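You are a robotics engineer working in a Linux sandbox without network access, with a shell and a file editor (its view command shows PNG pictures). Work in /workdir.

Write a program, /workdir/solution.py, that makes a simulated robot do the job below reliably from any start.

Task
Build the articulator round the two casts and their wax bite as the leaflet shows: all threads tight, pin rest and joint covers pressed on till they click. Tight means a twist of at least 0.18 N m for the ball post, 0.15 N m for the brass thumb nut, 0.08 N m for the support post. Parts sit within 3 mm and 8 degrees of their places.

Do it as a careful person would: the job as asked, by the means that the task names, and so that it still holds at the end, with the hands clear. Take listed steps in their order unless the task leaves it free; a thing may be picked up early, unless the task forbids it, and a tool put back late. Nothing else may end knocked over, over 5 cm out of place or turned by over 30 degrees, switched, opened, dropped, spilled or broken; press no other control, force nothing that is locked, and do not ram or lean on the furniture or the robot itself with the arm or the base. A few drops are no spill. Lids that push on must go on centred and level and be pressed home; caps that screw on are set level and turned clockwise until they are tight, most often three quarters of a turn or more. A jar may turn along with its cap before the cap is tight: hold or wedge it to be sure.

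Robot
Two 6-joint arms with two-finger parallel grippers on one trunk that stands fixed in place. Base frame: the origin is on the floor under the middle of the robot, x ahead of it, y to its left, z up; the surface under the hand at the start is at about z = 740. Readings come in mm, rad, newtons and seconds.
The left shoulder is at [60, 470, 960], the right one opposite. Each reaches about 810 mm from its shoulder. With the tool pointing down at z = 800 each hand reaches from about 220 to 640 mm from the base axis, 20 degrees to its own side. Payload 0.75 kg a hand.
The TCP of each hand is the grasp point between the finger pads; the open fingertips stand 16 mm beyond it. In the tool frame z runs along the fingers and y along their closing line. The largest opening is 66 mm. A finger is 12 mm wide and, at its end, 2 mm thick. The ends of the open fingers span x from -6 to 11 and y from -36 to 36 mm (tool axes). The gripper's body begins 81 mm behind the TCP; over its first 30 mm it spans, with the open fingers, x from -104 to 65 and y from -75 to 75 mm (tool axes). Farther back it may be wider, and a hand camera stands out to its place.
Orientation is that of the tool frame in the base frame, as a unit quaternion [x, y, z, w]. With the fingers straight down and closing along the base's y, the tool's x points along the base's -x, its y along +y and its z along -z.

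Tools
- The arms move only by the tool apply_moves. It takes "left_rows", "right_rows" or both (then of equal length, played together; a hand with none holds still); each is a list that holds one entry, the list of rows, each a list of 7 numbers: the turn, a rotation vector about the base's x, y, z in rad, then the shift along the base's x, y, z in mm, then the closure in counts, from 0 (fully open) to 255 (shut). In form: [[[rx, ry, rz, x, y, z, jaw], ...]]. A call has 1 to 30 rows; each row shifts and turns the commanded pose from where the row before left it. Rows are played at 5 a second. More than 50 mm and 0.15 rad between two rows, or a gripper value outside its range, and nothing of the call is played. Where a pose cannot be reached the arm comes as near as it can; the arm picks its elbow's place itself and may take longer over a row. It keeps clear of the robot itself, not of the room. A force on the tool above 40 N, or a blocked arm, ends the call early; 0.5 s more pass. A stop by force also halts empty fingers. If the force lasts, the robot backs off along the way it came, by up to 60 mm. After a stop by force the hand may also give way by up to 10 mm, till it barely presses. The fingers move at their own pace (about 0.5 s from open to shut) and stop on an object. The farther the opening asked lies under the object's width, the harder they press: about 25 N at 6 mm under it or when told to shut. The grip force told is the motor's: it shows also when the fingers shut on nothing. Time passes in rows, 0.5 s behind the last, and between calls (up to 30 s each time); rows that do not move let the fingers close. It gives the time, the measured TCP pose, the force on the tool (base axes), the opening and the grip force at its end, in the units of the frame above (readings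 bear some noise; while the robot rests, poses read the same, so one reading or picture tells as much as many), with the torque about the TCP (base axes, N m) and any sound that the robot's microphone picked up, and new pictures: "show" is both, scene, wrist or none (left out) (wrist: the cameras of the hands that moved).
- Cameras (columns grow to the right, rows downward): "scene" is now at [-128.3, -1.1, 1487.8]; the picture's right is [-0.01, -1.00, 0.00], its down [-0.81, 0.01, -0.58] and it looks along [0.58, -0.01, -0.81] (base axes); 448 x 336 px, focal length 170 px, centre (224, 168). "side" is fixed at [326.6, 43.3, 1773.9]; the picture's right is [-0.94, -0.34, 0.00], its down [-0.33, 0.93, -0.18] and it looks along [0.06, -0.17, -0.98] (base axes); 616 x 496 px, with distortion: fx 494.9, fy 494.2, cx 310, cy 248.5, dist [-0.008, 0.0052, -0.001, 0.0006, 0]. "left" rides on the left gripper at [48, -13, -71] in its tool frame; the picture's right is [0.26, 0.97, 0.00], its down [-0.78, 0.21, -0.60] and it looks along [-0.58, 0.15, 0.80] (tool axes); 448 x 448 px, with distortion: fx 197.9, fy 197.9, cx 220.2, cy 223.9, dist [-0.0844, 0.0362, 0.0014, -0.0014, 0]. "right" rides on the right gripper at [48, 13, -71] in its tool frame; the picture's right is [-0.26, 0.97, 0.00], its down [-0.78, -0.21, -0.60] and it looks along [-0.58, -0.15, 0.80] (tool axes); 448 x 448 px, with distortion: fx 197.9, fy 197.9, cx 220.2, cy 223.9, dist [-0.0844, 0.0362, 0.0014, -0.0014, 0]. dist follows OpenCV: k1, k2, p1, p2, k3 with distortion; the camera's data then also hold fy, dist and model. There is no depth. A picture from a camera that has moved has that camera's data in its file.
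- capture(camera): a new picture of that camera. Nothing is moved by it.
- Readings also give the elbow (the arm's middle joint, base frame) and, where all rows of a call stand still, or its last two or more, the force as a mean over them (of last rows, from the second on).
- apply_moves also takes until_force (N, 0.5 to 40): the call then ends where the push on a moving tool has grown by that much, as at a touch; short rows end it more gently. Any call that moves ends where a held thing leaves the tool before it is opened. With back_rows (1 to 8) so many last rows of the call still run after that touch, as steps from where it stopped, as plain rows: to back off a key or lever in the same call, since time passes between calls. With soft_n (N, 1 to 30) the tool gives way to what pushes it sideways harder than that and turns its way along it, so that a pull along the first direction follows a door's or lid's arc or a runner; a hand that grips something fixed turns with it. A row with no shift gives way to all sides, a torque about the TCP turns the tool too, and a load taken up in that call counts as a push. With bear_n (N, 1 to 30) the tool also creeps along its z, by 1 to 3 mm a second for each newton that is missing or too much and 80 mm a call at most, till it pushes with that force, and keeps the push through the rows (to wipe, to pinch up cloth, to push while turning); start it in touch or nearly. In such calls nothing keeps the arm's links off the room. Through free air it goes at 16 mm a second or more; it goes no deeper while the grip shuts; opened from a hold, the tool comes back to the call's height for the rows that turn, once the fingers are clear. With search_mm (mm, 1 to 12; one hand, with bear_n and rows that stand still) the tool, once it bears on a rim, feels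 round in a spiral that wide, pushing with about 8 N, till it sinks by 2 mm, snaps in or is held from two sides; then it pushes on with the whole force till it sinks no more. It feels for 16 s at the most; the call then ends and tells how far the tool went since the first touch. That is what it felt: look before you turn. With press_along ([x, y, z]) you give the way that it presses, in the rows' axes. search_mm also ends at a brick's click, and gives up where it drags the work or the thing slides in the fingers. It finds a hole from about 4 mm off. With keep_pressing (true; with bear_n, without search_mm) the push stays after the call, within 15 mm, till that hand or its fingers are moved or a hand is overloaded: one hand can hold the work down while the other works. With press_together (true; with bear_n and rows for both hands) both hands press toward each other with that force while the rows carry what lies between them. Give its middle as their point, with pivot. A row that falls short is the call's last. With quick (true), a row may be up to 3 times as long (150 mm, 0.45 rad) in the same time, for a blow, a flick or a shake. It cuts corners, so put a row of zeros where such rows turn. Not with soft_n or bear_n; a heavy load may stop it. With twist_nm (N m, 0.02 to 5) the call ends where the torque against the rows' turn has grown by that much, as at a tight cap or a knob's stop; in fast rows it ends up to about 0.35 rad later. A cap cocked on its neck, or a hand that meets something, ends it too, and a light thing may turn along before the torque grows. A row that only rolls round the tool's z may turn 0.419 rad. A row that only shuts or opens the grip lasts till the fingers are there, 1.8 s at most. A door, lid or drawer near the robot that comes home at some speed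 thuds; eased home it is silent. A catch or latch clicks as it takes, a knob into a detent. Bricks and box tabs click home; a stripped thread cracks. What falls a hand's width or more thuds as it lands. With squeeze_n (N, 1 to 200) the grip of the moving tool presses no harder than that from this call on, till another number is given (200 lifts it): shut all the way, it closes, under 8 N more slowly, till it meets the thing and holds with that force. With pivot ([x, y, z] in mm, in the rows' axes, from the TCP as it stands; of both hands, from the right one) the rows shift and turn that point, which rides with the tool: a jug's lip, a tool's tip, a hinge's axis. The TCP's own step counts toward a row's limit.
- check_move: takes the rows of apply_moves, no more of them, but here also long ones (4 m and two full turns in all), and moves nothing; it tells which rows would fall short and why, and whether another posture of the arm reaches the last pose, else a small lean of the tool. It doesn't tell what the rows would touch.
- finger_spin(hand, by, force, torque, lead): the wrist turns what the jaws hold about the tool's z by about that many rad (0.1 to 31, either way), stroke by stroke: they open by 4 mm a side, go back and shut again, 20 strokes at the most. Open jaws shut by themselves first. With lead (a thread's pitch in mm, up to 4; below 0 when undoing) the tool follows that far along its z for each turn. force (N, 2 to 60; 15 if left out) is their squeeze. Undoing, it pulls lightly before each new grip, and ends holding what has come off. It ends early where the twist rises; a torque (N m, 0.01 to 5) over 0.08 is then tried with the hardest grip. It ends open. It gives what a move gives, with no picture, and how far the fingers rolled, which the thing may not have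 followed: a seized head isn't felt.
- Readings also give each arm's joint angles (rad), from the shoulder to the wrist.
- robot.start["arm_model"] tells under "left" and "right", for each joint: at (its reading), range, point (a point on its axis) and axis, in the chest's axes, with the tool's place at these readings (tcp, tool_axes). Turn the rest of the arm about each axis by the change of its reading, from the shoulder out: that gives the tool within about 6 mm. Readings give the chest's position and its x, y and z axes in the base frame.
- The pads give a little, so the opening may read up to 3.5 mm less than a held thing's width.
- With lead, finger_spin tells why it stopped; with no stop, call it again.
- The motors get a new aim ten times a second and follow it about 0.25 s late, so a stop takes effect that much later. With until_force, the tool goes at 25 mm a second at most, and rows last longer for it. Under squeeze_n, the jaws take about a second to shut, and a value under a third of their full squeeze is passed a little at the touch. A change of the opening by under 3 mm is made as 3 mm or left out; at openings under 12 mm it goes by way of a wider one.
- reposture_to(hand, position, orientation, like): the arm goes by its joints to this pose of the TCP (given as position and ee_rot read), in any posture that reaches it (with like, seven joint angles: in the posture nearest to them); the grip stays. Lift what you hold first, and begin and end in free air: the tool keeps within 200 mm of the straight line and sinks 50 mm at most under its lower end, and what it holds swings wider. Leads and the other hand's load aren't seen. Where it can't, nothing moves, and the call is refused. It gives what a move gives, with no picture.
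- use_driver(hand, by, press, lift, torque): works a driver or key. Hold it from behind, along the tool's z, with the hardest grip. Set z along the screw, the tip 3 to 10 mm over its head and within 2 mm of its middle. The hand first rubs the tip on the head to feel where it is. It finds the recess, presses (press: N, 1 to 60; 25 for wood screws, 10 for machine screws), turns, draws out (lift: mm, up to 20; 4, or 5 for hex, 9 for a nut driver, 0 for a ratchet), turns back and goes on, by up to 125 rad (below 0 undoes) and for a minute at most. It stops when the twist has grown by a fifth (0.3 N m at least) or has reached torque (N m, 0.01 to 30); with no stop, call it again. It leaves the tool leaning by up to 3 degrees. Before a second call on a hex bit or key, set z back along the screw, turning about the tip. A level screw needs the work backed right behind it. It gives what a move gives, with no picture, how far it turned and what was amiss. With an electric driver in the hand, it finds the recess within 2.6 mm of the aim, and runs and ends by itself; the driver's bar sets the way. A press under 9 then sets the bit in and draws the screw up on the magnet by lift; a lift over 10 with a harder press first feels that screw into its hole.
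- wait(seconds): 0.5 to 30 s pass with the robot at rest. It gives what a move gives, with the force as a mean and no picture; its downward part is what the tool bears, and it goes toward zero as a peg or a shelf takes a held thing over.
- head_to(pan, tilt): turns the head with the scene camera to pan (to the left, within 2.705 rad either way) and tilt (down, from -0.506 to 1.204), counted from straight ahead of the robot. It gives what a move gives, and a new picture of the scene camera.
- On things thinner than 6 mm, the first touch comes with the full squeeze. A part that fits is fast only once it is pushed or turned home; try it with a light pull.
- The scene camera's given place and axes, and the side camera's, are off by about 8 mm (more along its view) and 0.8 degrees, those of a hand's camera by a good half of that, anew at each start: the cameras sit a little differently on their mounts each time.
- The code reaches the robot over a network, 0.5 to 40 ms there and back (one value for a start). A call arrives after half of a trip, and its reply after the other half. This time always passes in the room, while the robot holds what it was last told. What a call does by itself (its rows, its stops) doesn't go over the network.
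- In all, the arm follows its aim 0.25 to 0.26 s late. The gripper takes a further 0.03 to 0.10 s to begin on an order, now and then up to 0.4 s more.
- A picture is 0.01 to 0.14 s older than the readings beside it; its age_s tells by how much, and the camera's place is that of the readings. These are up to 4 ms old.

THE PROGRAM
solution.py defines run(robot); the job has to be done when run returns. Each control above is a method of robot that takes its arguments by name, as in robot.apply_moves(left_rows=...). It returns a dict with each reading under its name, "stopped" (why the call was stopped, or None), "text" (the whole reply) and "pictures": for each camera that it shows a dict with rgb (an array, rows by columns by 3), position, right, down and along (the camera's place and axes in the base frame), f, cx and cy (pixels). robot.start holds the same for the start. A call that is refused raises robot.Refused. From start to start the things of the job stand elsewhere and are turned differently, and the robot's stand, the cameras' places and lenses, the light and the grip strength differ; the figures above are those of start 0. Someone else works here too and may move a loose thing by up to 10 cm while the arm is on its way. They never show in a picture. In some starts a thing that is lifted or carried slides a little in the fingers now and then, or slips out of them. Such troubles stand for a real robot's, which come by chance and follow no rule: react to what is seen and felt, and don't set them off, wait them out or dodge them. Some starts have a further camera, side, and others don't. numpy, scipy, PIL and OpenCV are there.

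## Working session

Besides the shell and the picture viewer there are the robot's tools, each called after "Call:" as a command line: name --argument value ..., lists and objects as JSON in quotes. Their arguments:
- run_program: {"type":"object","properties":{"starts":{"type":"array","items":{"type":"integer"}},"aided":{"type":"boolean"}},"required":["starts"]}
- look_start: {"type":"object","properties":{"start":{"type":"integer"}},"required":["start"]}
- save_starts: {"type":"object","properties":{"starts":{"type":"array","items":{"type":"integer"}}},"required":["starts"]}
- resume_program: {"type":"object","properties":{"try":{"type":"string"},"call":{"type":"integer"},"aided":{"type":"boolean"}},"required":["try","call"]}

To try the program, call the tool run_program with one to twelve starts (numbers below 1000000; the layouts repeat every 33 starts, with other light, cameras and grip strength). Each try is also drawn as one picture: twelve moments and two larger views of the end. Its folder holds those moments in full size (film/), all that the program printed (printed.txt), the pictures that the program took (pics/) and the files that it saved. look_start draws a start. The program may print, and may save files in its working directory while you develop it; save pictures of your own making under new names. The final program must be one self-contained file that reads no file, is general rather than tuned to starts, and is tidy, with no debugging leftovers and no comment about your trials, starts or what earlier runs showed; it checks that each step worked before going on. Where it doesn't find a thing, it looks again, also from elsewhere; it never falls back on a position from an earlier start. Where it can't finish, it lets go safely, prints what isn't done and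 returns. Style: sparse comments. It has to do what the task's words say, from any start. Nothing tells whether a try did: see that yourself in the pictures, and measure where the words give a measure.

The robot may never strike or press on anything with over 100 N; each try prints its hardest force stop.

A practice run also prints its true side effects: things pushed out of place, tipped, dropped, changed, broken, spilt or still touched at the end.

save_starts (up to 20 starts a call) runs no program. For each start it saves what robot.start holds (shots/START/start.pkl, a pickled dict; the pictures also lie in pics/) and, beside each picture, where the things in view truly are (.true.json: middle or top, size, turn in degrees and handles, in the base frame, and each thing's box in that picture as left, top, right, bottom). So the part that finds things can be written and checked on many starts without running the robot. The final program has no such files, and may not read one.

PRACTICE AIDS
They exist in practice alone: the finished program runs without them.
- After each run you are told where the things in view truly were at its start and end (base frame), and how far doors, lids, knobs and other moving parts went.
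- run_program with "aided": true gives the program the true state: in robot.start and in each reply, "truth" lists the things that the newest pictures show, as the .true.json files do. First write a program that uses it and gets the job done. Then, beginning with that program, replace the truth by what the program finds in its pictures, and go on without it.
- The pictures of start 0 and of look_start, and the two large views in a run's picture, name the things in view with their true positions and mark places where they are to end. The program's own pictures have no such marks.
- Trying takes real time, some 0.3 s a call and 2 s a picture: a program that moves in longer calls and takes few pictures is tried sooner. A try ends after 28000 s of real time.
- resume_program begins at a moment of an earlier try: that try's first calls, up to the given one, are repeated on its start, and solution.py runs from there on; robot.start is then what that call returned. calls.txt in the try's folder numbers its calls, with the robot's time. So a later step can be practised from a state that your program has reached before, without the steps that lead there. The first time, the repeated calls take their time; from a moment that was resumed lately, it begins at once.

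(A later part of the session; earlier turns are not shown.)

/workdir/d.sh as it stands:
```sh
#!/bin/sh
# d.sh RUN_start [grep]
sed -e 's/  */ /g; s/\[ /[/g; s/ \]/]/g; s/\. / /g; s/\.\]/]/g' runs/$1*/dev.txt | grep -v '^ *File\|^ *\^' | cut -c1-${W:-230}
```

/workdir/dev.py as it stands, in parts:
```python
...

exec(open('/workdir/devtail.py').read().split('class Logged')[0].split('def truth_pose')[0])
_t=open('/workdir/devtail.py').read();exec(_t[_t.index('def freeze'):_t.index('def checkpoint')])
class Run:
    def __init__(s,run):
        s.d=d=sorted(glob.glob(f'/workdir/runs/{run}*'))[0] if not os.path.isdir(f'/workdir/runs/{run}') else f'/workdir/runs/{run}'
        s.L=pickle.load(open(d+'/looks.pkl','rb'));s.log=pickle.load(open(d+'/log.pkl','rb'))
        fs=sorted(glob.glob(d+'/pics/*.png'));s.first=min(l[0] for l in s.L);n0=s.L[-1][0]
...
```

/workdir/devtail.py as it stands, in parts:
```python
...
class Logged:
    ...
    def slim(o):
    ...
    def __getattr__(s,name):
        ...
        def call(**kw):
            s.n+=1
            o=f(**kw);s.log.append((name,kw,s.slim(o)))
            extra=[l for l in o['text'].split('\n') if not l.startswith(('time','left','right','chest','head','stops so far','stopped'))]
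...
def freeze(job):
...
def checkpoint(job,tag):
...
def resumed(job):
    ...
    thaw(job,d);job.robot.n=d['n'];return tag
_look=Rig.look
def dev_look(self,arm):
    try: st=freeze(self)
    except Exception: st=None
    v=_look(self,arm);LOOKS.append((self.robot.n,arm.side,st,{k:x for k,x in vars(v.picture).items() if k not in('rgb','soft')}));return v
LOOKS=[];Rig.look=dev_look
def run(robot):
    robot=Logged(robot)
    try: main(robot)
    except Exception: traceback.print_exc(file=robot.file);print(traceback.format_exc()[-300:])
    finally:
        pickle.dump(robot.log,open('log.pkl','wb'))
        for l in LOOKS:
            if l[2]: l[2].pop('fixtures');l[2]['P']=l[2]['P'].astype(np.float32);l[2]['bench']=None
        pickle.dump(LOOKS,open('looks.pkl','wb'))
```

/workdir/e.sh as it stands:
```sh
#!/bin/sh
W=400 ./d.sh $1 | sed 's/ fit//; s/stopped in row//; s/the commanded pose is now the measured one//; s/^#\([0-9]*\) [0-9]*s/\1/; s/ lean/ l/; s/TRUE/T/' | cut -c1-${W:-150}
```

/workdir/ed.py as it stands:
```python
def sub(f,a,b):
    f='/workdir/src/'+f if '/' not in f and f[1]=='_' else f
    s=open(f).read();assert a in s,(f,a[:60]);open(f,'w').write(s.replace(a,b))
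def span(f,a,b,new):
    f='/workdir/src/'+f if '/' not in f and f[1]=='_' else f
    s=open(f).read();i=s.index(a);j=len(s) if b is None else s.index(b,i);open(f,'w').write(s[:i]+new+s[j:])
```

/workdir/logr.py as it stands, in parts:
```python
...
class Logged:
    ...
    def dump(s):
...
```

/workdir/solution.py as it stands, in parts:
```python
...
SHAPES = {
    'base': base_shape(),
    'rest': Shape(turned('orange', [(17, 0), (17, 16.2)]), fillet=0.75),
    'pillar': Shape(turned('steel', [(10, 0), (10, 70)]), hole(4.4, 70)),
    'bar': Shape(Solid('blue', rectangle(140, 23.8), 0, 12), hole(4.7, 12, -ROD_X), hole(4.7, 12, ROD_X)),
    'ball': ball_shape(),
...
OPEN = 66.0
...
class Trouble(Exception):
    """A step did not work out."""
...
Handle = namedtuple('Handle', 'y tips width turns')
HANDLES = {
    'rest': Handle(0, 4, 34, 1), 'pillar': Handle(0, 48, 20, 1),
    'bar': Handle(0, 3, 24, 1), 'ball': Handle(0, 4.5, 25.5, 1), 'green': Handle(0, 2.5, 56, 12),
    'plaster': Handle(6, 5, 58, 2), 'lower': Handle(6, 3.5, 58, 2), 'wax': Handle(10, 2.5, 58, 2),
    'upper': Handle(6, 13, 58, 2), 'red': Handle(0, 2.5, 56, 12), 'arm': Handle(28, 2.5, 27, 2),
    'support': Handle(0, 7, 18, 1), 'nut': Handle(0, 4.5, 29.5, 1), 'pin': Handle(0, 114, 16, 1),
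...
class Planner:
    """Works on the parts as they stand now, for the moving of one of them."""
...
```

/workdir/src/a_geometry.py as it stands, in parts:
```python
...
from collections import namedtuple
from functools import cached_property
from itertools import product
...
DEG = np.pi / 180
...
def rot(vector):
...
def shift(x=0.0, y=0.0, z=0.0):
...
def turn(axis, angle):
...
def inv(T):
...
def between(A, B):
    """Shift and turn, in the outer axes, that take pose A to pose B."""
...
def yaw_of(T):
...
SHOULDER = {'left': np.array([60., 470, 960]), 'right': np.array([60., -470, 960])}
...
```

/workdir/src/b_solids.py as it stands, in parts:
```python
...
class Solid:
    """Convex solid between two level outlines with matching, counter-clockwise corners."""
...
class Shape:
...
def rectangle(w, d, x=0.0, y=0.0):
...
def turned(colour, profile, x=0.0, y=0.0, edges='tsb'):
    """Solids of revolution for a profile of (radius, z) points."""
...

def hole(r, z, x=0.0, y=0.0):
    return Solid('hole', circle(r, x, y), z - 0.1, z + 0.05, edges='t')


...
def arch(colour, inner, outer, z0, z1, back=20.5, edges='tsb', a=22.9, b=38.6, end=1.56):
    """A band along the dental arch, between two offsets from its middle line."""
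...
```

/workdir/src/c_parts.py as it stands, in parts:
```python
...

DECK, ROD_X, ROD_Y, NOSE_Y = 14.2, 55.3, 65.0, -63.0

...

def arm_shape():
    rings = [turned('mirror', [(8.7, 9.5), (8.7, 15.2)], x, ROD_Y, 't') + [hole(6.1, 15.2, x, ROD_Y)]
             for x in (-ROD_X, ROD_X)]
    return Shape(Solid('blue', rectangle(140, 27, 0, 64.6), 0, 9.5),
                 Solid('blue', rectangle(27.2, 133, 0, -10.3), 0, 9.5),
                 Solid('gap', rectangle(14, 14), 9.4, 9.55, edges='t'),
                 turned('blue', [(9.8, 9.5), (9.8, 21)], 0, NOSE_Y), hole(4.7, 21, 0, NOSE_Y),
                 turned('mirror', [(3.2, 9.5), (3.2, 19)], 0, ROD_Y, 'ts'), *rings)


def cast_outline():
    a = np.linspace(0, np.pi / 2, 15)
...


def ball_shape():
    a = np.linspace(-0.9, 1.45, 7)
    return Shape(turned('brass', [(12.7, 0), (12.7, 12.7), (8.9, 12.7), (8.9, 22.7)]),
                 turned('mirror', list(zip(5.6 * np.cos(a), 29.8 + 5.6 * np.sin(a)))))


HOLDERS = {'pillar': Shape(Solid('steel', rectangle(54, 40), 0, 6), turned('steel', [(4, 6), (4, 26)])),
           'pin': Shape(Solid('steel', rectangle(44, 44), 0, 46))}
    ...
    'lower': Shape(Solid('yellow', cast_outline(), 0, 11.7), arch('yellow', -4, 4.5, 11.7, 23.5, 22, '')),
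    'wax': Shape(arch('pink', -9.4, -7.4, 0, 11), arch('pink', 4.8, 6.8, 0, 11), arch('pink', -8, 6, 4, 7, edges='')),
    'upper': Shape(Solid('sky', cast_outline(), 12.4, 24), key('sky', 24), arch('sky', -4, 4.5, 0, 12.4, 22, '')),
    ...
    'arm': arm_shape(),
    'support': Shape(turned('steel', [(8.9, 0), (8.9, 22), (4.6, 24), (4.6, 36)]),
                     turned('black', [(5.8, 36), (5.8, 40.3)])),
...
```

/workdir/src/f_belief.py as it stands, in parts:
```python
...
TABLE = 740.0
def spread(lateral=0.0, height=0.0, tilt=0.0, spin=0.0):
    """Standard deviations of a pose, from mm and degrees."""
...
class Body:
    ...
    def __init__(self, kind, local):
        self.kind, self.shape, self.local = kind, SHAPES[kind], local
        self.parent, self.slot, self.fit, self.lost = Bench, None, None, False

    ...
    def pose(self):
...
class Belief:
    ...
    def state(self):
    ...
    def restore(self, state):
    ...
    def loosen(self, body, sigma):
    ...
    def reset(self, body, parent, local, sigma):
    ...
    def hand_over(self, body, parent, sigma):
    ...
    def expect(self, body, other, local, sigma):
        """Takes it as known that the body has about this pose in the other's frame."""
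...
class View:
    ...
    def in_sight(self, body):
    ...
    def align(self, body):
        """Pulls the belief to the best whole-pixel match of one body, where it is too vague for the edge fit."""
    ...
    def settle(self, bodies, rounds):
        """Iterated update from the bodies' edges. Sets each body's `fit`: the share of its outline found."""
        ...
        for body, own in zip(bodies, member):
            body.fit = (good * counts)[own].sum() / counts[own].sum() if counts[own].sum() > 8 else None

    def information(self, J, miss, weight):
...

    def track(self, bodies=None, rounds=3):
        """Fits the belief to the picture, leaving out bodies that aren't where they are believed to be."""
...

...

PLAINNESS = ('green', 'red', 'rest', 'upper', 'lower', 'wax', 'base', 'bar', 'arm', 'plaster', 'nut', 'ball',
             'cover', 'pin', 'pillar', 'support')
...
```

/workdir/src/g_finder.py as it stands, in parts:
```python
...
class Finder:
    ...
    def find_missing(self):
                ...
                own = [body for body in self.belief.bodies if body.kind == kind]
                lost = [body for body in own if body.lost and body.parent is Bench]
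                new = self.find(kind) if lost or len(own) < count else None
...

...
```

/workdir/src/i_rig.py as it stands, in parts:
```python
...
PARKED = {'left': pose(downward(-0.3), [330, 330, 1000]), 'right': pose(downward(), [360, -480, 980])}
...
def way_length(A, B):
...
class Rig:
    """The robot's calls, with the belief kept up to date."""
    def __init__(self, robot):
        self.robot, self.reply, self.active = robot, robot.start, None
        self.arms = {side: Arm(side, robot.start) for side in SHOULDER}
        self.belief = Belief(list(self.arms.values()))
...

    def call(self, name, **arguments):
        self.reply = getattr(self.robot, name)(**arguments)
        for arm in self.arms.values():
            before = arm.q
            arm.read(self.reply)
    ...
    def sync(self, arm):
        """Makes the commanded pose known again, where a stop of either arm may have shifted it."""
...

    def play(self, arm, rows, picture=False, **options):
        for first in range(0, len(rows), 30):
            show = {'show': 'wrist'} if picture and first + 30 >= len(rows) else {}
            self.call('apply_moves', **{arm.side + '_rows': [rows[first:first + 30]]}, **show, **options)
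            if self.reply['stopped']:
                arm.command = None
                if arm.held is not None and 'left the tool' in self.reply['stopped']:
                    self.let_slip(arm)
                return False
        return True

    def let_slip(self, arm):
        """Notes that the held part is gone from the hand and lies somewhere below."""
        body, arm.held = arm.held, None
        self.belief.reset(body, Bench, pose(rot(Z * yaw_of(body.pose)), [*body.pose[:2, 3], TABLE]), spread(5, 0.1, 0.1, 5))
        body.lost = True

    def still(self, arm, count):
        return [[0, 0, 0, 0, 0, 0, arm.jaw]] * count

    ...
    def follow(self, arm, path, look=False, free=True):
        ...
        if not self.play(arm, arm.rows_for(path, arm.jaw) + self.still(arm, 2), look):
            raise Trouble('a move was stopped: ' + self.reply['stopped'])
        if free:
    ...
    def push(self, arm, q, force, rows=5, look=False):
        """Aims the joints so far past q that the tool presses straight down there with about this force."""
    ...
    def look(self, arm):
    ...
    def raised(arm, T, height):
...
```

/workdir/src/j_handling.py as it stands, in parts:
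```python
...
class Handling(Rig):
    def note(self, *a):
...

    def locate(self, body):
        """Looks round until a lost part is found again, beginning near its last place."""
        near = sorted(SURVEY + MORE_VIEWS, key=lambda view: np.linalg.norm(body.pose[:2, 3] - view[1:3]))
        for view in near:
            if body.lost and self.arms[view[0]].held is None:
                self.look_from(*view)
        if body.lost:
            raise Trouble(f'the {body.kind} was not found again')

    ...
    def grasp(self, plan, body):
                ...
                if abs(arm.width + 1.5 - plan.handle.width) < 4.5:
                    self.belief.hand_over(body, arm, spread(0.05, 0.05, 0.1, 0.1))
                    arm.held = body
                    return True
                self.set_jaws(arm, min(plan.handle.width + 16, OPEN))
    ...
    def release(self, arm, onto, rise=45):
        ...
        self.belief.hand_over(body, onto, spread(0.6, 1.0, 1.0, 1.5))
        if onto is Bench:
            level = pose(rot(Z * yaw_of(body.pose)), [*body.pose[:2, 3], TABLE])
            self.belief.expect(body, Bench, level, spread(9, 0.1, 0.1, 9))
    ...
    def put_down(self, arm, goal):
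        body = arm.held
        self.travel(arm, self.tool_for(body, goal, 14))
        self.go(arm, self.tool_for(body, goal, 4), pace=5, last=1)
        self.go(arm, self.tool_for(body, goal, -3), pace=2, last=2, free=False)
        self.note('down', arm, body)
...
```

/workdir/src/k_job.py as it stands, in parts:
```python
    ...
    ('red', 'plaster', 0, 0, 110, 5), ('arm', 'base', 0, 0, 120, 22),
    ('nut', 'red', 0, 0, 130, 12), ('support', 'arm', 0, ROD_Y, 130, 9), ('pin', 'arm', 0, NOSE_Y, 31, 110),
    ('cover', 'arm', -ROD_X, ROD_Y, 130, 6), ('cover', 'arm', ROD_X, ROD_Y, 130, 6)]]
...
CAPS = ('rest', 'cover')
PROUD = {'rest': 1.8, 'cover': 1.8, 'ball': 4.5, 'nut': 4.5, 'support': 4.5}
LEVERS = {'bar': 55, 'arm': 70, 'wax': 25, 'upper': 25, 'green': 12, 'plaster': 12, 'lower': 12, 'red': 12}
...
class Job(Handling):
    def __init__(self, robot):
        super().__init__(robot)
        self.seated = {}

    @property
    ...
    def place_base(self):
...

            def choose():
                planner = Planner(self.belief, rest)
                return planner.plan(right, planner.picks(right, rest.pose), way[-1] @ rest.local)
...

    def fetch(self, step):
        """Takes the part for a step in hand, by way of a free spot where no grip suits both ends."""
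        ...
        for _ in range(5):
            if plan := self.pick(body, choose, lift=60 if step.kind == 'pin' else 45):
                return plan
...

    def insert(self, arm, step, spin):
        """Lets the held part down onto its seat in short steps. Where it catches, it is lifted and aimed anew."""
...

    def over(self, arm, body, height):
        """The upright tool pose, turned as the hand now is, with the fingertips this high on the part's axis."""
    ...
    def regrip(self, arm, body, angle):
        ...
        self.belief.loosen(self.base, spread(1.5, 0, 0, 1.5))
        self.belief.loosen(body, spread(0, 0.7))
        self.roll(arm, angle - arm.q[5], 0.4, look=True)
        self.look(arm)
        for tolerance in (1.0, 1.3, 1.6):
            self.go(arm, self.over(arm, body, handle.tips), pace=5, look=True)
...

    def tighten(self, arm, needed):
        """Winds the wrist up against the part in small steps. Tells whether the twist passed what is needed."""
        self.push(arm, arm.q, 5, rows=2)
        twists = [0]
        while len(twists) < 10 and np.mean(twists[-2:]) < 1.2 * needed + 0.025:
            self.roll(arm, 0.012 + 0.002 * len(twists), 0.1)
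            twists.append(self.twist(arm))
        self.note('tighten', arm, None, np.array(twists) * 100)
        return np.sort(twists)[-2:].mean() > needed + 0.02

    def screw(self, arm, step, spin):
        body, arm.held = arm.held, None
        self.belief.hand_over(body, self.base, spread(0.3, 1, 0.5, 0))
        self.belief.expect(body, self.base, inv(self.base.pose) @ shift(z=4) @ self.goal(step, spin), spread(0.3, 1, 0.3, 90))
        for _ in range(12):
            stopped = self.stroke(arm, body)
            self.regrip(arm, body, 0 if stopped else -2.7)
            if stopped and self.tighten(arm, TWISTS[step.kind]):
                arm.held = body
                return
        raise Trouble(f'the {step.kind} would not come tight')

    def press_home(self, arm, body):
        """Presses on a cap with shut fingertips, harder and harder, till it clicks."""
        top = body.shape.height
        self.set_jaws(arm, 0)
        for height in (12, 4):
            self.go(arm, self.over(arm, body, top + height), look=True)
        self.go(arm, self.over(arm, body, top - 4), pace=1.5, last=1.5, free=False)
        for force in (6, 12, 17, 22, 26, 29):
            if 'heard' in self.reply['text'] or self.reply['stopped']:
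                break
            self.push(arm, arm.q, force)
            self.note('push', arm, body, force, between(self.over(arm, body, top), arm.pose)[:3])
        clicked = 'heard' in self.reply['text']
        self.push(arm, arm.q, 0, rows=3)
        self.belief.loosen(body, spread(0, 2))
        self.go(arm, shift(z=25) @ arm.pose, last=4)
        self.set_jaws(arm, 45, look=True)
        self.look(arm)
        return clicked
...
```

```bash
cd /workdir; df -h . | tail -1; du -sh runs; du -sh runs/021*/* | sort -h | tail -3; grep -h -o "heard[^']*" runs/01[1-9]*/dev.txt runs/02*/dev.txt | sort | uniq -c; cat > t13.py <<'E'
from dev import *
for run,ns in (('021',(518,612,622,673,682,720)),('018',(200,205,210))):
  r=Run(run)
  for n in ns:
    o=r.log[n-r.off][2];print(n,o['right_gripper_width'],o['right_grasp_force'],o['left_gripper_width'],o['left_grasp_force'])
r=Run('021');print([l for l in r.log[656-r.off][2]['text'].split('\n') if not l.startswith(('left','right','chest','head'))]);print(r.log[656-r.off][2].keys())
E
python t13.py; for r in 015 016 018 019 020; do ./e.sh $r | grep -B1 "SEATED" | grep -v "^--\|tighten\|push" | awk '{printf "%s %s %s h=%s %s %s; ", $1,$2,$3,$(NF-2),$(NF-1),$NF}'; echo; done; ./e.sh 021 | tail -32 | cut -c1-130
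```

```text
/dev/vda        252G  2.7G   79G   4% /
473M	runs
2.5M	runs/021_start8/film
16M	runs/021_start8/looks.pkl
42M	runs/021_start8/pics
      4 heard: snap
518 28.8 30.4 66.0 0.0
612 28.3 30.8 66.0 0.0
622 16.8 30.9 66.0 0.2
673 17.0 31.0 66.0 0.1
682 66.0 0.0 14.6 31.1
720 24.7 30.7 65.5 0.0
200 47.3 0.1 66.0 0.0
205 24.2 30.9 66.0 0.2
210 24.5 31.3 66.0 0.1
['time: 1746.4', 'stopped in row 3 (right hand): the torque grew by the amount asked; the commanded pose is now the measured one']
dict_keys(['stopped', 'text', 'time', 'left_position', 'left_ee_rot', 'left_ft_force', 'left_ft_torque', 'left_gripper_width', 'left_grasp_force', 'left_joint angles', 'left_elbow', 'right_position', 'right_ee_rot', 'right_ft_force', 'right_ft_torque', 'right_gripper_width', 'right_grasp_force', 'right_joint angles', 'right_elbow', "right joints allow a turn about the tool's z of", 'chest position', 'chest axes', 'head pan, tilt', 'stopped in row 3 (right hand)', 'truth', 'pictures'])
40 SEATED rest h=-4] 0.13 2.61; 90 down pillar h=3] 1.14 -0.03; 92 SEATED pillar h=-5] 0.94 -0.33; 119 down pillar h=7] 1.47 -1.19; 121 SEATED pillar h=-4] 0.9 -1.97; 132 down bar h=20] 1.68 11.25; 134 SEATED bar h=-5] 0.95 12.36; 183 spun ball h=F[-7 -5 -1]; 186 SEATED ball h=-4] 2.62 12.28; 
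149 in bar h=0.42 0.65 -2.46; 151 SEATED bar h=-5] 0.57 1.22; 205 base 0.91 h=740] y-129 t0; 207 SEATED ball h=2] 1.15 7.3; 
217 SEATED ball h=-5] 0.39 2.28; 
306 SEATED ball h=-4] 0.73 1.73; 360 in green h=1.07 0.8 -2.0; 362 SEATED green h=-4] 1.08 1.6; 379 in plaster h=0.91 -0.47 -2.0; 381 SEATED plaster h=-5] 0.76 -0.58; 398 in lower h=1.15 0.52 -2.0; 400 SEATED lower h=-5] 1.01 0.5; 416 in wax h=1.61 -0.78 -3.0; 418 SEATED wax h=-5] 3.51 1.26; 434 in upper h=0.39 -0.15 -3.0; 436 SEATED upper h=-4] 0.46 0.53; 447 in plaster h=1.06 0.28 1.5; 449 SEATED plaster h=-5] 0.93 0.06; 
463 in red h=0.87 -1.19 -2.0; 465 SEATED red h=-5] 1.16 -1.71; 
704 in pin 0.75 B[-0.7 -62.9 43] y104.8 t0.7 T[-0.6 -60.9 41.5] y6 t1 l w14.6 l32 F[0 -1 2] 0.91 9.72 9.0
705 in pin 0.75 B[-0.7 -62.8 34.7] y104.8 t0.7 T[-0.6 -60.9 33.5] y6 t1 l w14.6 l32 F[-0 -1 3] 0.99 1.48 1.0
707 SEATED pin 0.62 B[-1.1 -63.8 33.1] y105.5 t0.9 T[-0.6 -60.9 31.5] y6 t1 l w26.6 l32 F[-0 -1 -5] 1.31 -0.23
CHECKPOINT step 17 call 707
710 hover cover 0.86 W[561.1 -372.7 740.1] y2.3 t0.1 r w41.0 l0 F[-1 0 2]
712 aim cover 0.65 W[561.1 -372.7 740.1] y2.3 t0.1 r w41.0 l0 F[-0 0 3] [0.4 1.3 -0 -0 -0 -0]
713 aim cover 0.7 W[561.1 -372.7 740.1] y2.2 t0.1 r w41.0 l0 F[-10 -2 2] [-0.1 0.7 -0 0 -0 -0]
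714 shut cover 0.75 W[561.1 -373.4 740.1] y2.0 t0.1 r w24.7 l0 F[-7 -0 2]
715 lifted cover 0.89 W[561.6 -372.5 785.5] y1.7 t0.0 r w24.7 l0 F[-0 -1 -4]
717 over cover 0.82 B[-54 65.9 141.5] y179.1 t0.6 r w24.7 l0 F[0 -1 2] 0.32 10.65 11.0
718 in cover 0.82 B[-54.4 65.7 134.6] y179.5 t0.8 r w24.7 l0 F[4 4 8] 0.61 3.77 2.5
719 in cover 0.82 B[-55 65.8 134.8] y179.9 t0.9 r w24.7 l1 F[10 9 3] 1.1 3.94 -1.0
720 in cover 0.82 B[-55.9 65.9 148.1] y179.8 t0.7 r w24.7 l1 F[-2 -2 -4] 1.92 17.24 15.0
721 over cover 0.85 B[-54.2 65.6 141.6] y179.6 t1.0 r w24.7 l1 F[11 10 0] 0.6 10.78 11.0
722 over cover 0.86 B[-54.5 64.9 141.8] y179.7 t0.6 r w24.7 l2 F[12 10 1] 1.35 10.96 11.0
723 over cover 0.88 B[-54.2 66.5 142] y179.4 t0.9 r w24.7 l2 F[9 8 -1] 0.4 11.07 11.0
724 in cover 0.88 B[-53.7 66.2 130.8] y179.4 t1.0 r w24.7 l2 F[4 3 6] 0.33 -0.08 2.5
 #730 apply_moves {} STOP None ['heard: snap']
733 SEATED cover 0.9 B[-53.7 65.9 130.6] y179.1 t0.5 r w45.4 l1 F[-0 0 -3] 0.53 -0.24
CHECKPOINT step 18 call 733
734 hover cover 0.86 W[634.5 -228.6 739.8] y-1.7 t0.2 r w41.3 l18 F[3 2 3]
736 aim cover 0.75 W[634.5 -228.6 739.8] y-1.6 t0.2 r w41.3 l18 F[2 0 2] [-0.8 -0.4 -0.1 0 0 -0]
737 shut cover 0.86 W[634.5 -228.7 739.8] y-2.3 t0.2 r w24.7 l18 F[-0 -1 2]
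738 lifted cover 0.92 W[634.2 -229.3 783.4] y-3.0 t0.2 r w24.7 l18 F[-3 -1 -4]
741 over cover 0.83 B[56.7 65.2 142] y134.5 t0.8 r w24.5 l18 F[1 0 4] 0.44 11.26 11.0
742 in cover 0.83 B[55.7 65.2 134.1] y134.6 t0.9 r w24.5 l18 F[2 0 3] 0.75 3.34 2.5
749 push cover 0.92 B[55.7 65.8 132.4] y134.4 t0.8 r w0.0 l0 F[5 3 16] 6 [0.4 0.7 0.1]
750 push cover 0.92 B[55.7 65.8 132.4] y134.4 t0.8 r w0.0 l0 F[3 4 19] 12 [0.1 0.1 -0.1]
 #751 apply_moves {} STOP None ['heard: snap']
751 push cover 0.92 B[55.7 65.8 132.4] y134.4 t0.8 r w0.0 l0 F[2 4 20] 17 [-0.1 0.3 -0.9]
754 SEATED cover 0.95 B[55.6 65.8 130.3] y134.4 t0.9 r w45.4 l0 F[-2 0 -3] 0.53 -0.6
CHECKPOINT step 19 call 754
```

```bash
cd /workdir; cp -r src src_021; cat > p.py <<'E'
from ed import sub, span
span('c_parts.py','def arm_shape','def cast_outline','''def arm_shape():
    rings = [turned('mirror', [(8.7, 9.9), (8.7, 15.8)], x, ROD_Y, 't') + [hole(6, 15.8, x, ROD_Y)]
             for x in (-ROD_X, ROD_X)]
    return Shape(Solid('blue', rectangle(140, 27.5, 0, 64.9), 0, 9.9),
                 Solid('blue', rectangle(27.7, 132.4, 0, -10.2), 0, 9.9),
                 Solid('gap', rectangle(13.9, 13.9), 9.8, 9.95, edges='t'),
                 turned('blue', [(9.6, 9.9), (9.6, 21.8)], 0, NOSE_Y), hole(4.4, 21.8, 0, NOSE_Y),
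                 turned('mirror', [(3.2, 9.9), (3.2, 19.3)], 0, ROD_Y, 'ts'), *rings, fillet=0.45)


''')
span('c_parts.py','def ball_shape','HOLDERS','''def ball_shape():
    a = np.linspace(-0.9, 1.45, 7)
    return Shape(turned('brass', [(12.6, 0), (12.6, 12.7), (8.8, 12.7), (8.8, 23.1)]),
                 turned('mirror', list(zip(6 * np.cos(a), 30 + 6 * np.sin(a))), edges=''), fillet=0.2)


''')
span('c_parts.py',"    'support'",None,'''    'support': Shape(turned('steel', [(9, 0), (9, 22), (4.9, 25), (4.9, 36)]), turned('black', [(5.7, 36), (5.7, 40.3)])),
    'nut': Shape(turned('brass', [(14.6, 0), (14.6, 13.9)]), hole(4.5, 13.9, colour='mirror')),
    'pin': Shape(turned('steel', [(1, 0), (4, 15), (4, 110.8)]), turned('red', [(8, 110.8), (8, 131)]), fillet=0.3),
    'cover': Shape(turned('black', [(12.8, 0), (12.8, 17)]), fillet=1.1),
}
''')
sub('c_parts.py',"arch('pink', -9.4, -7.4, 0, 11), arch('pink', 4.8, 6.8, 0, 11)","arch('pink', -9.6, -6.9, 0, 11), arch('pink', 4.5, 6.8, 0, 11)")
sub('c_parts.py',"DECK, ROD_X, ROD_Y, NOSE_Y = 14.2,","DECK, ROD_X, ROD_Y, NOSE_Y = 14.4,")
sub('b_solids.py',"""def hole(r, z, x=0.0, y=0.0):
    return Solid('hole', circle""","""def hole(r, z, x=0.0, y=0.0, colour='hole'):
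    return Solid(colour, circle""")
sub('f_belief.py',"self.parent, self.slot, self.fit, self.lost = Bench, None, None, False","self.parent, self.slot, self.fit, self.weight, self.lost = Bench, None, None, 0, False")
sub('f_belief.py',"""            body.fit = (good * counts)[own].sum() / counts[own].sum() if counts[own].sum() > 8 else None
""","""            body.weight = counts[own].sum()
            body.fit = (good * counts)[own].sum() / body.weight if body.weight > 8 else None
""")
span('f_belief.py','    def track(','PLAINNESS =','''    def group(self, body):
        """The body and what is mounted on it, as far as they are in sight."""
        return [other for other in self.belief.bodies if body in (other, other.parent) and self.in_sight(other)]

    @staticmethod
    def joint_fit(bodies):
        seen = [body for body in bodies if body.fit is not None]
        return np.average([body.fit for body in seen], weights=[body.weight for body in seen]) if seen else None

    def match(self, bodies, rounds):
        for body in sorted(bodies, key=lambda body: PLAINNESS.index(body.kind)):
            self.align(body)
        self.settle(bodies, rounds)

    def track(self, rounds=3):
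        """Fits the belief to the picture, leaving out bodies that aren't where they are believed to be."""
        for body in self.belief.bodies:
            body.fit = None
        bodies, start = list(filter(self.in_sight, self.belief.bodies)), self.belief.state()
        while bodies:
            self.match(bodies, rounds)
            for body in bodies:
                fit = self.joint_fit(self.group(body))
                if fit is not None and not isinstance(body.parent, Body):
                    body.lost = fit < 0.45
            strays = [body for body in bodies if body.fit is not None and body.fit < 0.45]
            if not strays:
                break
            self.belief.restore(start)
            bodies = [body for body in bodies if body not in strays]

    def recover(self, body):
        """Looks for a lost body in the near surroundings, in case it was only nudged or has slid in the grip."""
        start, group = self.belief.state(), self.group(body)
        for size in (1.5, 4, 8) if group else ():
            body.lost = False
            self.belief.loosen(body, size * (spread(1, 0, 0, 1.2) if body.parent is Bench else spread(0.8, 1, 2, 1)))
            self.match(group, 6)
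            body.lost = (self.joint_fit(group) or 0) < 0.6
            if not body.lost:
                return
            self.belief.restore(start)


''')
sub('i_rig.py',"""        self.robot, self.reply, self.active = robot, robot.start, None
""","""        self.robot, self.reply, self.active, self.clicked = robot, robot.start, None, False
""")
sub('i_rig.py',"""        self.reply = getattr(self.robot, name)(**arguments)
""","""        self.reply = getattr(self.robot, name)(**arguments)
        self.clicked |= any(sound in self.reply.get('heard', '') for sound in ('snap', 'click'))
""")
E
python p.py; python - <<'E'
import pickle
L=pickle.load(open('/workdir/runs/021_start8/log.pkl','rb'))
print([(o.get('heard')) for n,k,o in L if 'heard' in o['text']])
E
grep -n "\.track(" src/* *.py | grep -v "^solution\|track()" | head
```

```text
['snap', 'snap']
t3.py:13:                v=View(B,a,Picture(o['pictures'][h]));t=time.time();v.track(rounds=4);t=time.time()-t
t5.py:10:            if h in o['pictures']: View(B,a,Picture(o['pictures'][h])).track(rounds=4)
```

```bash
cd /workdir; cat > p.py <<'E'
from ed import sub, span
span('i_rig.py','    def play(','    def let_slip','''    def play(self, arm, rows, picture=False, **options):
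        """Plays the rows and tells whether all of them ran."""
        for first in range(0, len(rows), 30):
            show = {'show': 'wrist'} if picture and first + 30 >= len(rows) else {}
            self.call('apply_moves', **{arm.side + '_rows': [rows[first:first + 30]]}, **show, **options)
            if self.reply['stopped']:
                arm.command = None
                self.call('wait', seconds=1)
            if arm.held is not None and arm.width < 5:
                self.let_slip(arm)
            if arm.command is None:
                return False
        return True

''')
sub('i_rig.py',"""        body.lost = True

    def still""","""        body.lost = True
        raise Trouble(f'the {body.kind} slipped out')

    def still""")
sub('i_rig.py',"raise Trouble('a move was stopped: ' + self.reply['stopped'])","raise Trouble('a move was stopped')")
sub('j_handling.py',"""                    self.belief.hand_over(body, arm, spread(0.05, 0.05, 0.1, 0.1))
                    arm.held = body
""","""                    body.home = body.pose if body.parent is Bench else body.home
                    self.belief.hand_over(body, arm, spread(0.05, 0.05, 0.1, 0.1))
                    arm.held = body
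""")
sub('f_belief.py',"self.kind, self.shape, self.local = kind, SHAPES[kind], local\n","self.kind, self.shape, self.local, self.home = kind, SHAPES[kind], local, local\n")
sub('j_handling.py',"""    def locate(self, body):
        \"\"\"Looks round until a lost part is found again, beginning near its last place.\"\"\"
        near = sorted(SURVEY + MORE_VIEWS, key=lambda view: np.linalg.norm(body.pose[:2, 3] - view[1:3]))
        for view in near:
            if body.lost and self.arms[view[0]].held is None:
                self.look_from(*view)
        if body.lost:
""","""    def seek(self, body, most=None):
        \"\"\"Looks round until a lost part is found again, beginning near its last place. Tells whether it was.\"\"\"
        near = sorted(SURVEY + MORE_VIEWS, key=lambda view: np.linalg.norm(body.pose[:2, 3] - view[1:3]))
        for view in near[:most]:
            if body.lost:
                self.look_from(*view)
        return not body.lost

    def locate(self, body):
        if not self.seek(body):
""")
sub('j_handling.py',"""        self.travel(arm, self.tool_for(body, goal, 14))
        self.go(arm, self.tool_for(body, goal, 4), pace=5, last=1)
""","""        socket = goal[2, 3] > TABLE + 3
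        self.travel(arm, self.tool_for(body, goal, 50 if socket else 14))
        self.go(arm, self.tool_for(body, goal, 44 if socket else 4), pace=5, last=1)
""")
sub('j_handling.py',"if onto is Bench:\n","if onto is Bench and body.pose[2, 3] < TABLE + 4:\n")
sub('g_finder.py',"lost = [body for body in own if body.lost and body.parent is Bench]","lost = [body for body in own if body.lost and not isinstance(body.parent, Arm)]")

sub('k_job.py',"PROUD = {'rest': 1.8, 'cover': 1.8, 'ball': 4.5, 'nut': 4.5, 'support': 4.5}","PROUD = {'rest': 2, 'cover': 2, 'ball': 4, 'nut': 7.2, 'support': 4}\nSTACK = ('green', 'plaster', 'lower', 'wax', 'upper', 'red')")
sub('k_job.py',"'pin', 'arm', 0, NOSE_Y, 31, 110","'pin', 'arm', 0, NOSE_Y, 31, 109")
sub('k_job.py',"        self.seated = {}\n","        self.seated, self.doubts = {}, []\n")
span('k_job.py','    def fetch(','        def choose():\n            planner, upright','''    def fetch(self, step, body):
        """Takes the part for a step in hand, by way of a free spot where no grip suits both ends."""
''')
sub('k_job.py',"lift=60 if step.kind == 'pin' else 45):","lift=step.entry + 15 if body.parent is self.base else 60 if step.kind == 'pin' else 45):")
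span('k_job.py','    def insert(','    def over(','''    def steer(self, arm, step, spin, height, **options):
        """Moves the held part to this height over its seat. Tells how far aside and how high it then is."""
        body = arm.held
        self.go(arm, self.tool_for(body, self.goal(step, spin), height), **options)
        self.note('over' if options.get('look') else 'in', arm, body, *self.offset(body, self.goal(step, spin)), float(height))
        if body.lost or self.base.lost:
            raise Trouble(f'lost sight of the {body.kind} over its seat')
        return self.offset(body, self.goal(step, spin))

    def sink(self, arm, step, spin, ledge):
        """Lets the part down past a ledge till it is home or rests on something. Returns its height."""
        proud = PROUD.get(step.kind, 0)
        depths = {max(depth, proud - 4.5) for depth in (ledge - 3.5, ledge - 7, *np.arange(ledge - 13, -13, -8))}
        for depth in sorted(depths, reverse=True):
            _, height = self.steer(arm, step, spin, depth, pace=1.5 if depth > ledge - 14 else 3, last=1.5, free=False)
            if height < proud + 0.8 or height > depth + 3.6:
                break
        return height

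    def insert(self, arm, step, spin):
        """Lets the held part down onto its seat. Where it catches, it is lifted and aimed anew, a little aside."""
        body, ledge, proud = arm.held, step.entry, PROUD.get(step.kind, 0)
        self.travel(arm, self.tool_for(body, self.goal(step, spin), ledge + 18))
        for attempt in range(8):
            free, reach = ledge == step.entry, max(attempt - 1, 0) ** 0.5
            twist = (-1) ** attempt * reach * DEG * (2.5 if step.kind in STACK else 0.3)
            aim = spin @ pose(rot(Z * twist), rot(Z * 2.4 * attempt) @ X * 0.55 * reach)
            for tolerance in (0.5, 0.6, 0.7, 0.85, 1.0, 1.3)[:None if free else 2]:
                if self.steer(arm, step, aim, ledge + 5, pace=5, look=True, free=free)[0] < tolerance:
                    break
            height = self.sink(arm, step, aim, ledge)
            if height < proud + min(3, (step.entry - proud) / 2):
                return
            ledge = step.entry if height > step.entry - 4 or attempt % 3 == 2 else height
            self.belief.loosen(body, spread(0.3, 0.7, 0.3, 0.5))
            self.belief.loosen(self.base, spread(0.3, 0, 0, 0.2))
            self.steer(arm, step, aim, ledge + 9 if ledge == step.entry else ledge + 4, pace=5, last=2, free=False)
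        if step.kind == 'red':
            body.local, body.home = body.local @ turn(Z, np.pi / 2), body.home @ turn(Z, np.pi / 2)
        raise Trouble(f'the {step.kind} would not go on')

''')
sub('k_job.py',"""        self.belief.loosen(body, spread(0, 0.7))
""","""        self.belief.loosen(body, spread(0, 0.7))
        if body.kind == 'nut':
            self.loosen_stack(2)
""")
span('k_job.py','    def tighten(',None,'''    def tighten(self, arm, needed):
        """Winds the wrist up against the part in small steps. Tells whether the twist passed what is needed."""
        twists = [0]
        while len(twists) < 10 and np.mean(twists[-2:]) < 1.2 * needed + 0.025:
            self.roll(arm, 0.012 + 0.002 * len(twists), 0.1)
            twists.append(self.twist(arm))
        self.note('tighten', arm, None, np.array(twists) * 100)
        return np.sort(twists)[-2:].mean() > needed + 0.01

    def loosen_stack(self, degrees):
        for body in self.seated:
            if body.kind in STACK:
                self.belief.loosen(body, spread(0.1 * degrees, 0, 0, degrees))

    def square_up(self, arm):
        """The nut drags the casts round in the play of their keys. Turns them back by the tight nut."""
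        block = [body for body in self.seated if body.kind == 'plaster'][-1]
        self.roll(arm, -(self.twist(arm) + 2 * ROLL_FRICTION) / ROLL_STIFFNESS, 0.1)
        for _ in range(7):
            self.roll(arm, -1.8 * DEG, 0.1, look=True)
            self.loosen_stack(1.5)
            self.look(arm)
            askew = yaw_of(inv(self.base.pose) @ block.pose)
            self.note('square', arm, block, arm.q[5] / DEG, self.twist(arm))
            if askew > -0.5 * DEG or self.twist(arm) < -0.16:
                break

    def screw(self, arm, step, spin):
        """Turns the part in until it stops, and then tight. Tells whether the twist was felt."""
        body, arm.held = arm.held, None
        self.belief.hand_over(body, self.base, spread(0.3, 1, 0.5, 0))
        start = inv(self.base.pose) @ shift(z=PROUD[step.kind]) @ self.goal(step, spin)
        self.belief.expect(body, self.base, start, spread(0.3, 1, 0.3, 90))
        stops, tight = 0, False
        for _ in range(12):
            stopped = self.stroke(arm, body)
            self.regrip(arm, body, 0 if stopped else -2.7)
            stops += stopped
            tight = stopped and self.tighten(arm, TWISTS[step.kind])
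            if tight or stops > 2:
                break
        if tight and step.kind == 'nut':
            self.square_up(arm)
        arm.held = body
        return tight

    def press_home(self, arm, body):
        """Presses on a cap with shut fingertips, harder and harder, till it clicks."""
        top = body.shape.height
        self.set_jaws(arm, 0)
        for height in (12, 4):
            self.go(arm, self.over(arm, body, top + height), look=True)
        self.go(arm, self.over(arm, body, top - 4), pace=1.5, last=1.5, free=False)
        for force in (6, 12, 17, 22, 26, 29):
            if self.clicked or arm.command is None:
                break
            self.push(arm, arm.q, force)
            self.note('push', arm, body, force, between(self.over(arm, body, top), arm.pose)[:3])
        self.push(arm, arm.q, 0, rows=3)
        self.belief.loosen(body, spread(0.3, 2))
        self.go(arm, shift(z=25) @ arm.pose, last=4)
        self.set_jaws(arm, 45, look=True)
        return self.look(arm)

    def sits(self, view, body, step, spin):
        """Whether the part that was just left is on its seat. In doubt it is looked at from other sides."""
        arm, above = view.arm, view.arm.pose
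        for swing in (0, 0.7, -0.7):
            T = pose(rot(Z * swing) @ above[:3, :3], above[:3, 3] + 15 * Z)
            if swing and Planner(self.belief, body).cost(arm, T, 0) < np.inf:
                view = self.travel(arm, T)
            if body.fit is not None and body.fit < 0.45:
                view.recover(body)
            else:
                body.lost = False
            aside, height = self.offset(body, self.goal(step, spin))
            self.note('sits', arm, body, aside, height, body.lost)
            if not body.lost and aside < 5 and height < PROUD.get(step.kind, 0) * (step.kind in CAPS) + 3.3:
                return True
        if body.lost and not self.seek(body, 4):
            self.belief.reset(body, self.base, step.seat @ spin, spread(0.5, 1, 0.5, 2))
            body.lost = False
            return True
        return False

    def mount(self, step, body):
        """One attempt at a step. Returns the part's pose on the base."""
        self.locate(self.base)
        if 0 < len(self.seated) < 5:
            self.place_base()
        plan = self.fetch(step, body)
        arm, self.clicked = plan.arm, False
        self.insert(arm, step, plan.spin)
        tight = step.kind in TWISTS and self.screw(arm, step, plan.spin)
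        view = self.release(arm, self.base)
        for _ in range(3):
            if not tight and not self.sits(view, body, step, plan.spin):
                raise Trouble(f'the {step.kind} does not sit')
            if step.kind not in CAPS or self.clicked:
                break
            view = self.press_home(arm, body)
        if step.kind in TWISTS and not tight:
            self.doubts.append(f'the {step.kind} may not be tight')
        if step.kind in CAPS and not self.clicked:
            self.doubts.append(f'the {step.kind} did not click')
        self.note('SEATED', arm, body, *self.offset(body, self.goal(step, plan.spin)))
        return step.seat @ plan.spin

    def withdraw(self, step):
        """Lifts the hands out of the work and puts what they hold back where it came from."""
        for arm in self.arms.values():
            body = arm.held
            if body is self.base or body is not None and body.pose[2, 3] < TABLE + 4:
                self.release(arm, Bench)
            elif body is not None:
                clear = (self.base.pose @ step.seat)[2, 3] + step.entry + 12 - body.pose[2, 3]
                self.go(arm, self.raised(arm, shift(z=np.clip(clear, 3, step.entry + 15)) @ arm.pose, 0), pace=5, last=2, look=True)
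                self.put_down(arm, body.home)
            elif way_length(arm.pose, PARKED[arm.side]) > 40:
                self.sync(arm)
                self.set_jaws(arm, min(arm.width + 12, OPEN))
                self.go(arm, self.raised(arm, shift(z=40) @ arm.pose, 0), last=4)

    def fit(self, step):
        body = min(self.loose(step.kind), key=lambda body: np.linalg.norm(body.pose[:3, 3] - SHOULDER['right']))
        for attempts_left in reversed(range(4)):
            try:
                self.seated[body] = self.mount(step, body)
                break
            except Trouble as trouble:
                self.note('TROUBLE', None, body, trouble)
                with suppress(Trouble):
                    self.withdraw(step)
                if not attempts_left:
                    raise trouble
        self.belief.loosen(body, spread(0.2, 2, 1, 0))
        self.belief.expect(body, self.base, self.seated[body], spread(0.6, 0.2, 0.2, 3))

    def park(self):
        for arm in self.arms.values():
            with suppress(Trouble):
                if arm.held is None and way_length(arm.pose, PARKED[arm.side]) > 40:
                    self.travel(arm, PARKED[arm.side], look=False)


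def run(robot):
    job = Job(robot)
    try:
        job.survey()
        for step in STEPS:
            job.fit(step)
    except (Trouble, robot.Refused) as trouble:
        job.doubts.append(f'{trouble}; not fitted: ' + ', '.join(step.kind for step in STEPS[len(job.seated):]))
    job.park()
    print('Not done: ' + '; '.join(job.doubts) if job.doubts else 'The articulator is built.')
''')
sub('a_geometry.py',"from functools","from contextlib import suppress\nfrom functools")
E
python p.py
python - <<'E'
import sys;sys.path.insert(0,'/workdir')
from ed import sub,span
f='/workdir/devtail.py'
span(f,'_look=Rig.look',None,'''_look=Rig.look
def dev_look(self,arm):
    try:
        st=freeze(self);st.pop('fixtures');st['P']=st['P'].astype(np.float32);st['bench']=None
    except Exception: st=None
    v=_look(self,arm)
    with open('looks.pkl','ab') as f: pickle.dump((self.robot.n,arm.side,st,{k:x for k,x in vars(v.picture).items() if k not in('rgb','soft')}),f)
    return v
Rig.look=dev_look
def run(robot):
    robot=Logged(robot)
    try: main(robot)
    except Exception: traceback.print_exc(file=robot.file);print(traceback.format_exc()[-300:])
    finally: pickle.dump(robot.log,open('log.pkl','wb'))
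''')
sub(f,"s.log.append((name,kw,s.slim(o)))","s.log.append((name,kw,s.slim(o)));s.heard=o.get('heard')")
sub('/workdir/dev.py',"s.L=pickle.load(open(d+'/looks.pkl','rb'));","s.L=load_all(d+'/looks.pkl');")
sub('/workdir/dev.py',"class Run:","""def load_all(f):
    out=[]
    with open(f,'rb') as h:
        while h.peek(1): out.append(pickle.load(h))
    return out[0] if isinstance(out[0],list) else out
class Run:""")
E
cat > ex5.py <<'E'
UPTO=19
def main(robot):
    job=Job(robot);tag=resumed(job)
    try:
        if tag is None:
            job.survey();checkpoint(job,'surveyed')
        while len(job.seated)<UPTO:
            job.fit(STEPS[len(job.seated)]);checkpoint(job,f'step {len(job.seated)}')
    except (Trouble,robot.Refused) as t:
        traceback.print_exc(file=robot.file);job.doubts.append(f'{t} at step {len(job.seated)}')
    job.park()
    print(job.doubts,robot.n,'calls')
E
cat > ex6.py <<'E'
def main(robot):
    job=Job(robot);tag=resumed(job);arm=job.arms['right'];B=job.belief
    for b,T in job.seated.items():
        y=yaw_of(inv(T)@b.local) if b.kind=='plaster' else 0
        B.reset(b,job.base,T@turn(Z,y),spread(.6,.2,.2,2));b.lost=False
    job.base.lost=False
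    nut=list(job.seated)[-1]
    job.look(arm);job.regrip(arm,nut,0);job.square_up(arm);arm.held=nut;job.release(arm,job.base)
    tighten=job.tighten
    def test(arm,needed):
        ok=tighten(arm,needed);body=job.loose('support')[0]
        for k in range(4):
            job.roll(arm,.1,.05);job.note('long',arm,None,job.twist(arm),job.reply['right_ft_torque'][2])
        for tw in (.1,.13,.16,.2):
            job.sync(arm);arm.command=arm.command@turn(Z,.25)
            e=job.play(arm,[[*map(float,arm.command[:3,2]*.025),0,0,0,255]]*10,twist_nm=tw);job.note('nm',arm,None,tw,e,job.twist(arm))
            if e: break
        HANDLES['support']=Handle(0,2.5,18,1)
        job.regrip(arm,body,0);tighten(arm,1)
        HANDLES['support']=Handle(0,15,18,1)
        job.regrip(arm,body,0);tighten(arm,1)
        HANDLES['support']=Handle(0,7,18,1)
        job.regrip(arm,body,0)
        job.call('finger_spin',hand='right',by=1.5,force=60,torque=.15,lead=1.0);arm.command=None
        job.sync(arm);job.regrip(arm,body,0);tighten(arm,1)
        return True
    job.tighten=test
    while len(job.seated)<19:
        job.fit(STEPS[len(job.seated)]);checkpoint(job,f'step {len(job.seated)}')
    job.park();print(job.doubts)
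E
sh mk.sh ex6.py; grep -n "'wait'\|def sync" solution.py
```

```text
1328:    def sync(self, arm):
1343:                self.call('wait', seconds=1)
```

Call:
resume_program --try "021_start8" --call 614 --aided true

```text
start 8: the program ran to its end; ended at 2129 s after 221 calls; force stops 1, the hardest at 40 N; side effects: none; picture: runs/022_start8/film.png
truly, at the start (base frame, mm): articulator base middle [506.0, -162.0, 794.0], turned -95.0 degrees; pillar middle [528.0, 185.0, 781.0], turned -90.0 degrees; pillar middle [476.0, 185.0, 781.0], turned -90.0 degrees; cross bar middle [400.0, 37.0, 746.0], turned -106.0 degrees; green mounting plate middle [349.0, -412.0, 747.0], turned -80.0 degrees; plaster block middle [568.0, -308.0, 751.0], turned -88.0 degrees; lower cast middle [490.0, -389.0, 752.0], turned -77.0 degrees; wax bite middle [377.0, -301.0, 745.0], turned -56.0 degrees; upper cast middle [458.0, -298.0, 754.0], turned -88.0 degrees; plaster block middle [504.0, -504.0, 751.0], turned -99.0 degrees; red mounting plate middle [621.0, -436.0, 756.0], turned -88.0 degrees; upper arm middle [587.0, 63.0, 751.0], turned -90.0 degrees; guide pin middle [579.0, 186.0, 812.0], turned -90.0 degrees; ball post middle [475.0, 6.0, 758.0], turned -90.0 degrees; ball post middle [317.0, -133.0, 758.0], turned -89.0 degrees; pin rest middle [344.0, -205.0, 748.0], turned -102.0 degrees
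truly, at the end (base frame, mm): articulator base middle [386.0, -114.0, 794.0], turned -131.0 degrees; pillar middle [400.0, -200.0, 790.0], turned 179.0 degrees; pillar middle [473.0, -116.0, 790.0], turned -151.0 degrees; cross bar middle [436.0, -158.0, 831.0], turned -131.0 degrees; green mounting plate middle [388.0, -115.0, 762.0], turned -133.0 degrees; plaster block middle [388.0, -115.0, 844.0], turned -139.0 degrees; lower cast middle [388.0, -116.0, 794.0], turned -134.0 degrees; wax bite middle [384.0, -112.0, 807.0], turned -135.0 degrees; upper cast middle [388.0, -115.0, 823.0], turned -138.0 degrees; plaster block middle [388.0, -115.0, 776.0], turned -134.0 degrees; red mounting plate middle [388.0, -116.0, 866.0], turned -140.0 degrees; upper arm middle [389.0, -117.0, 871.0], turned -131.0 degrees; guide pin middle [342.0, -76.0, 837.0], turned -135.0 degrees; ball post middle [400.0, -199.0, 855.0], turned -123.0 degrees; ball post middle [473.0, -116.0, 855.0], turned -126.0 degrees; pin rest middle [341.0, -74.0, 763.0], turned -170.0 degrees
[]
```

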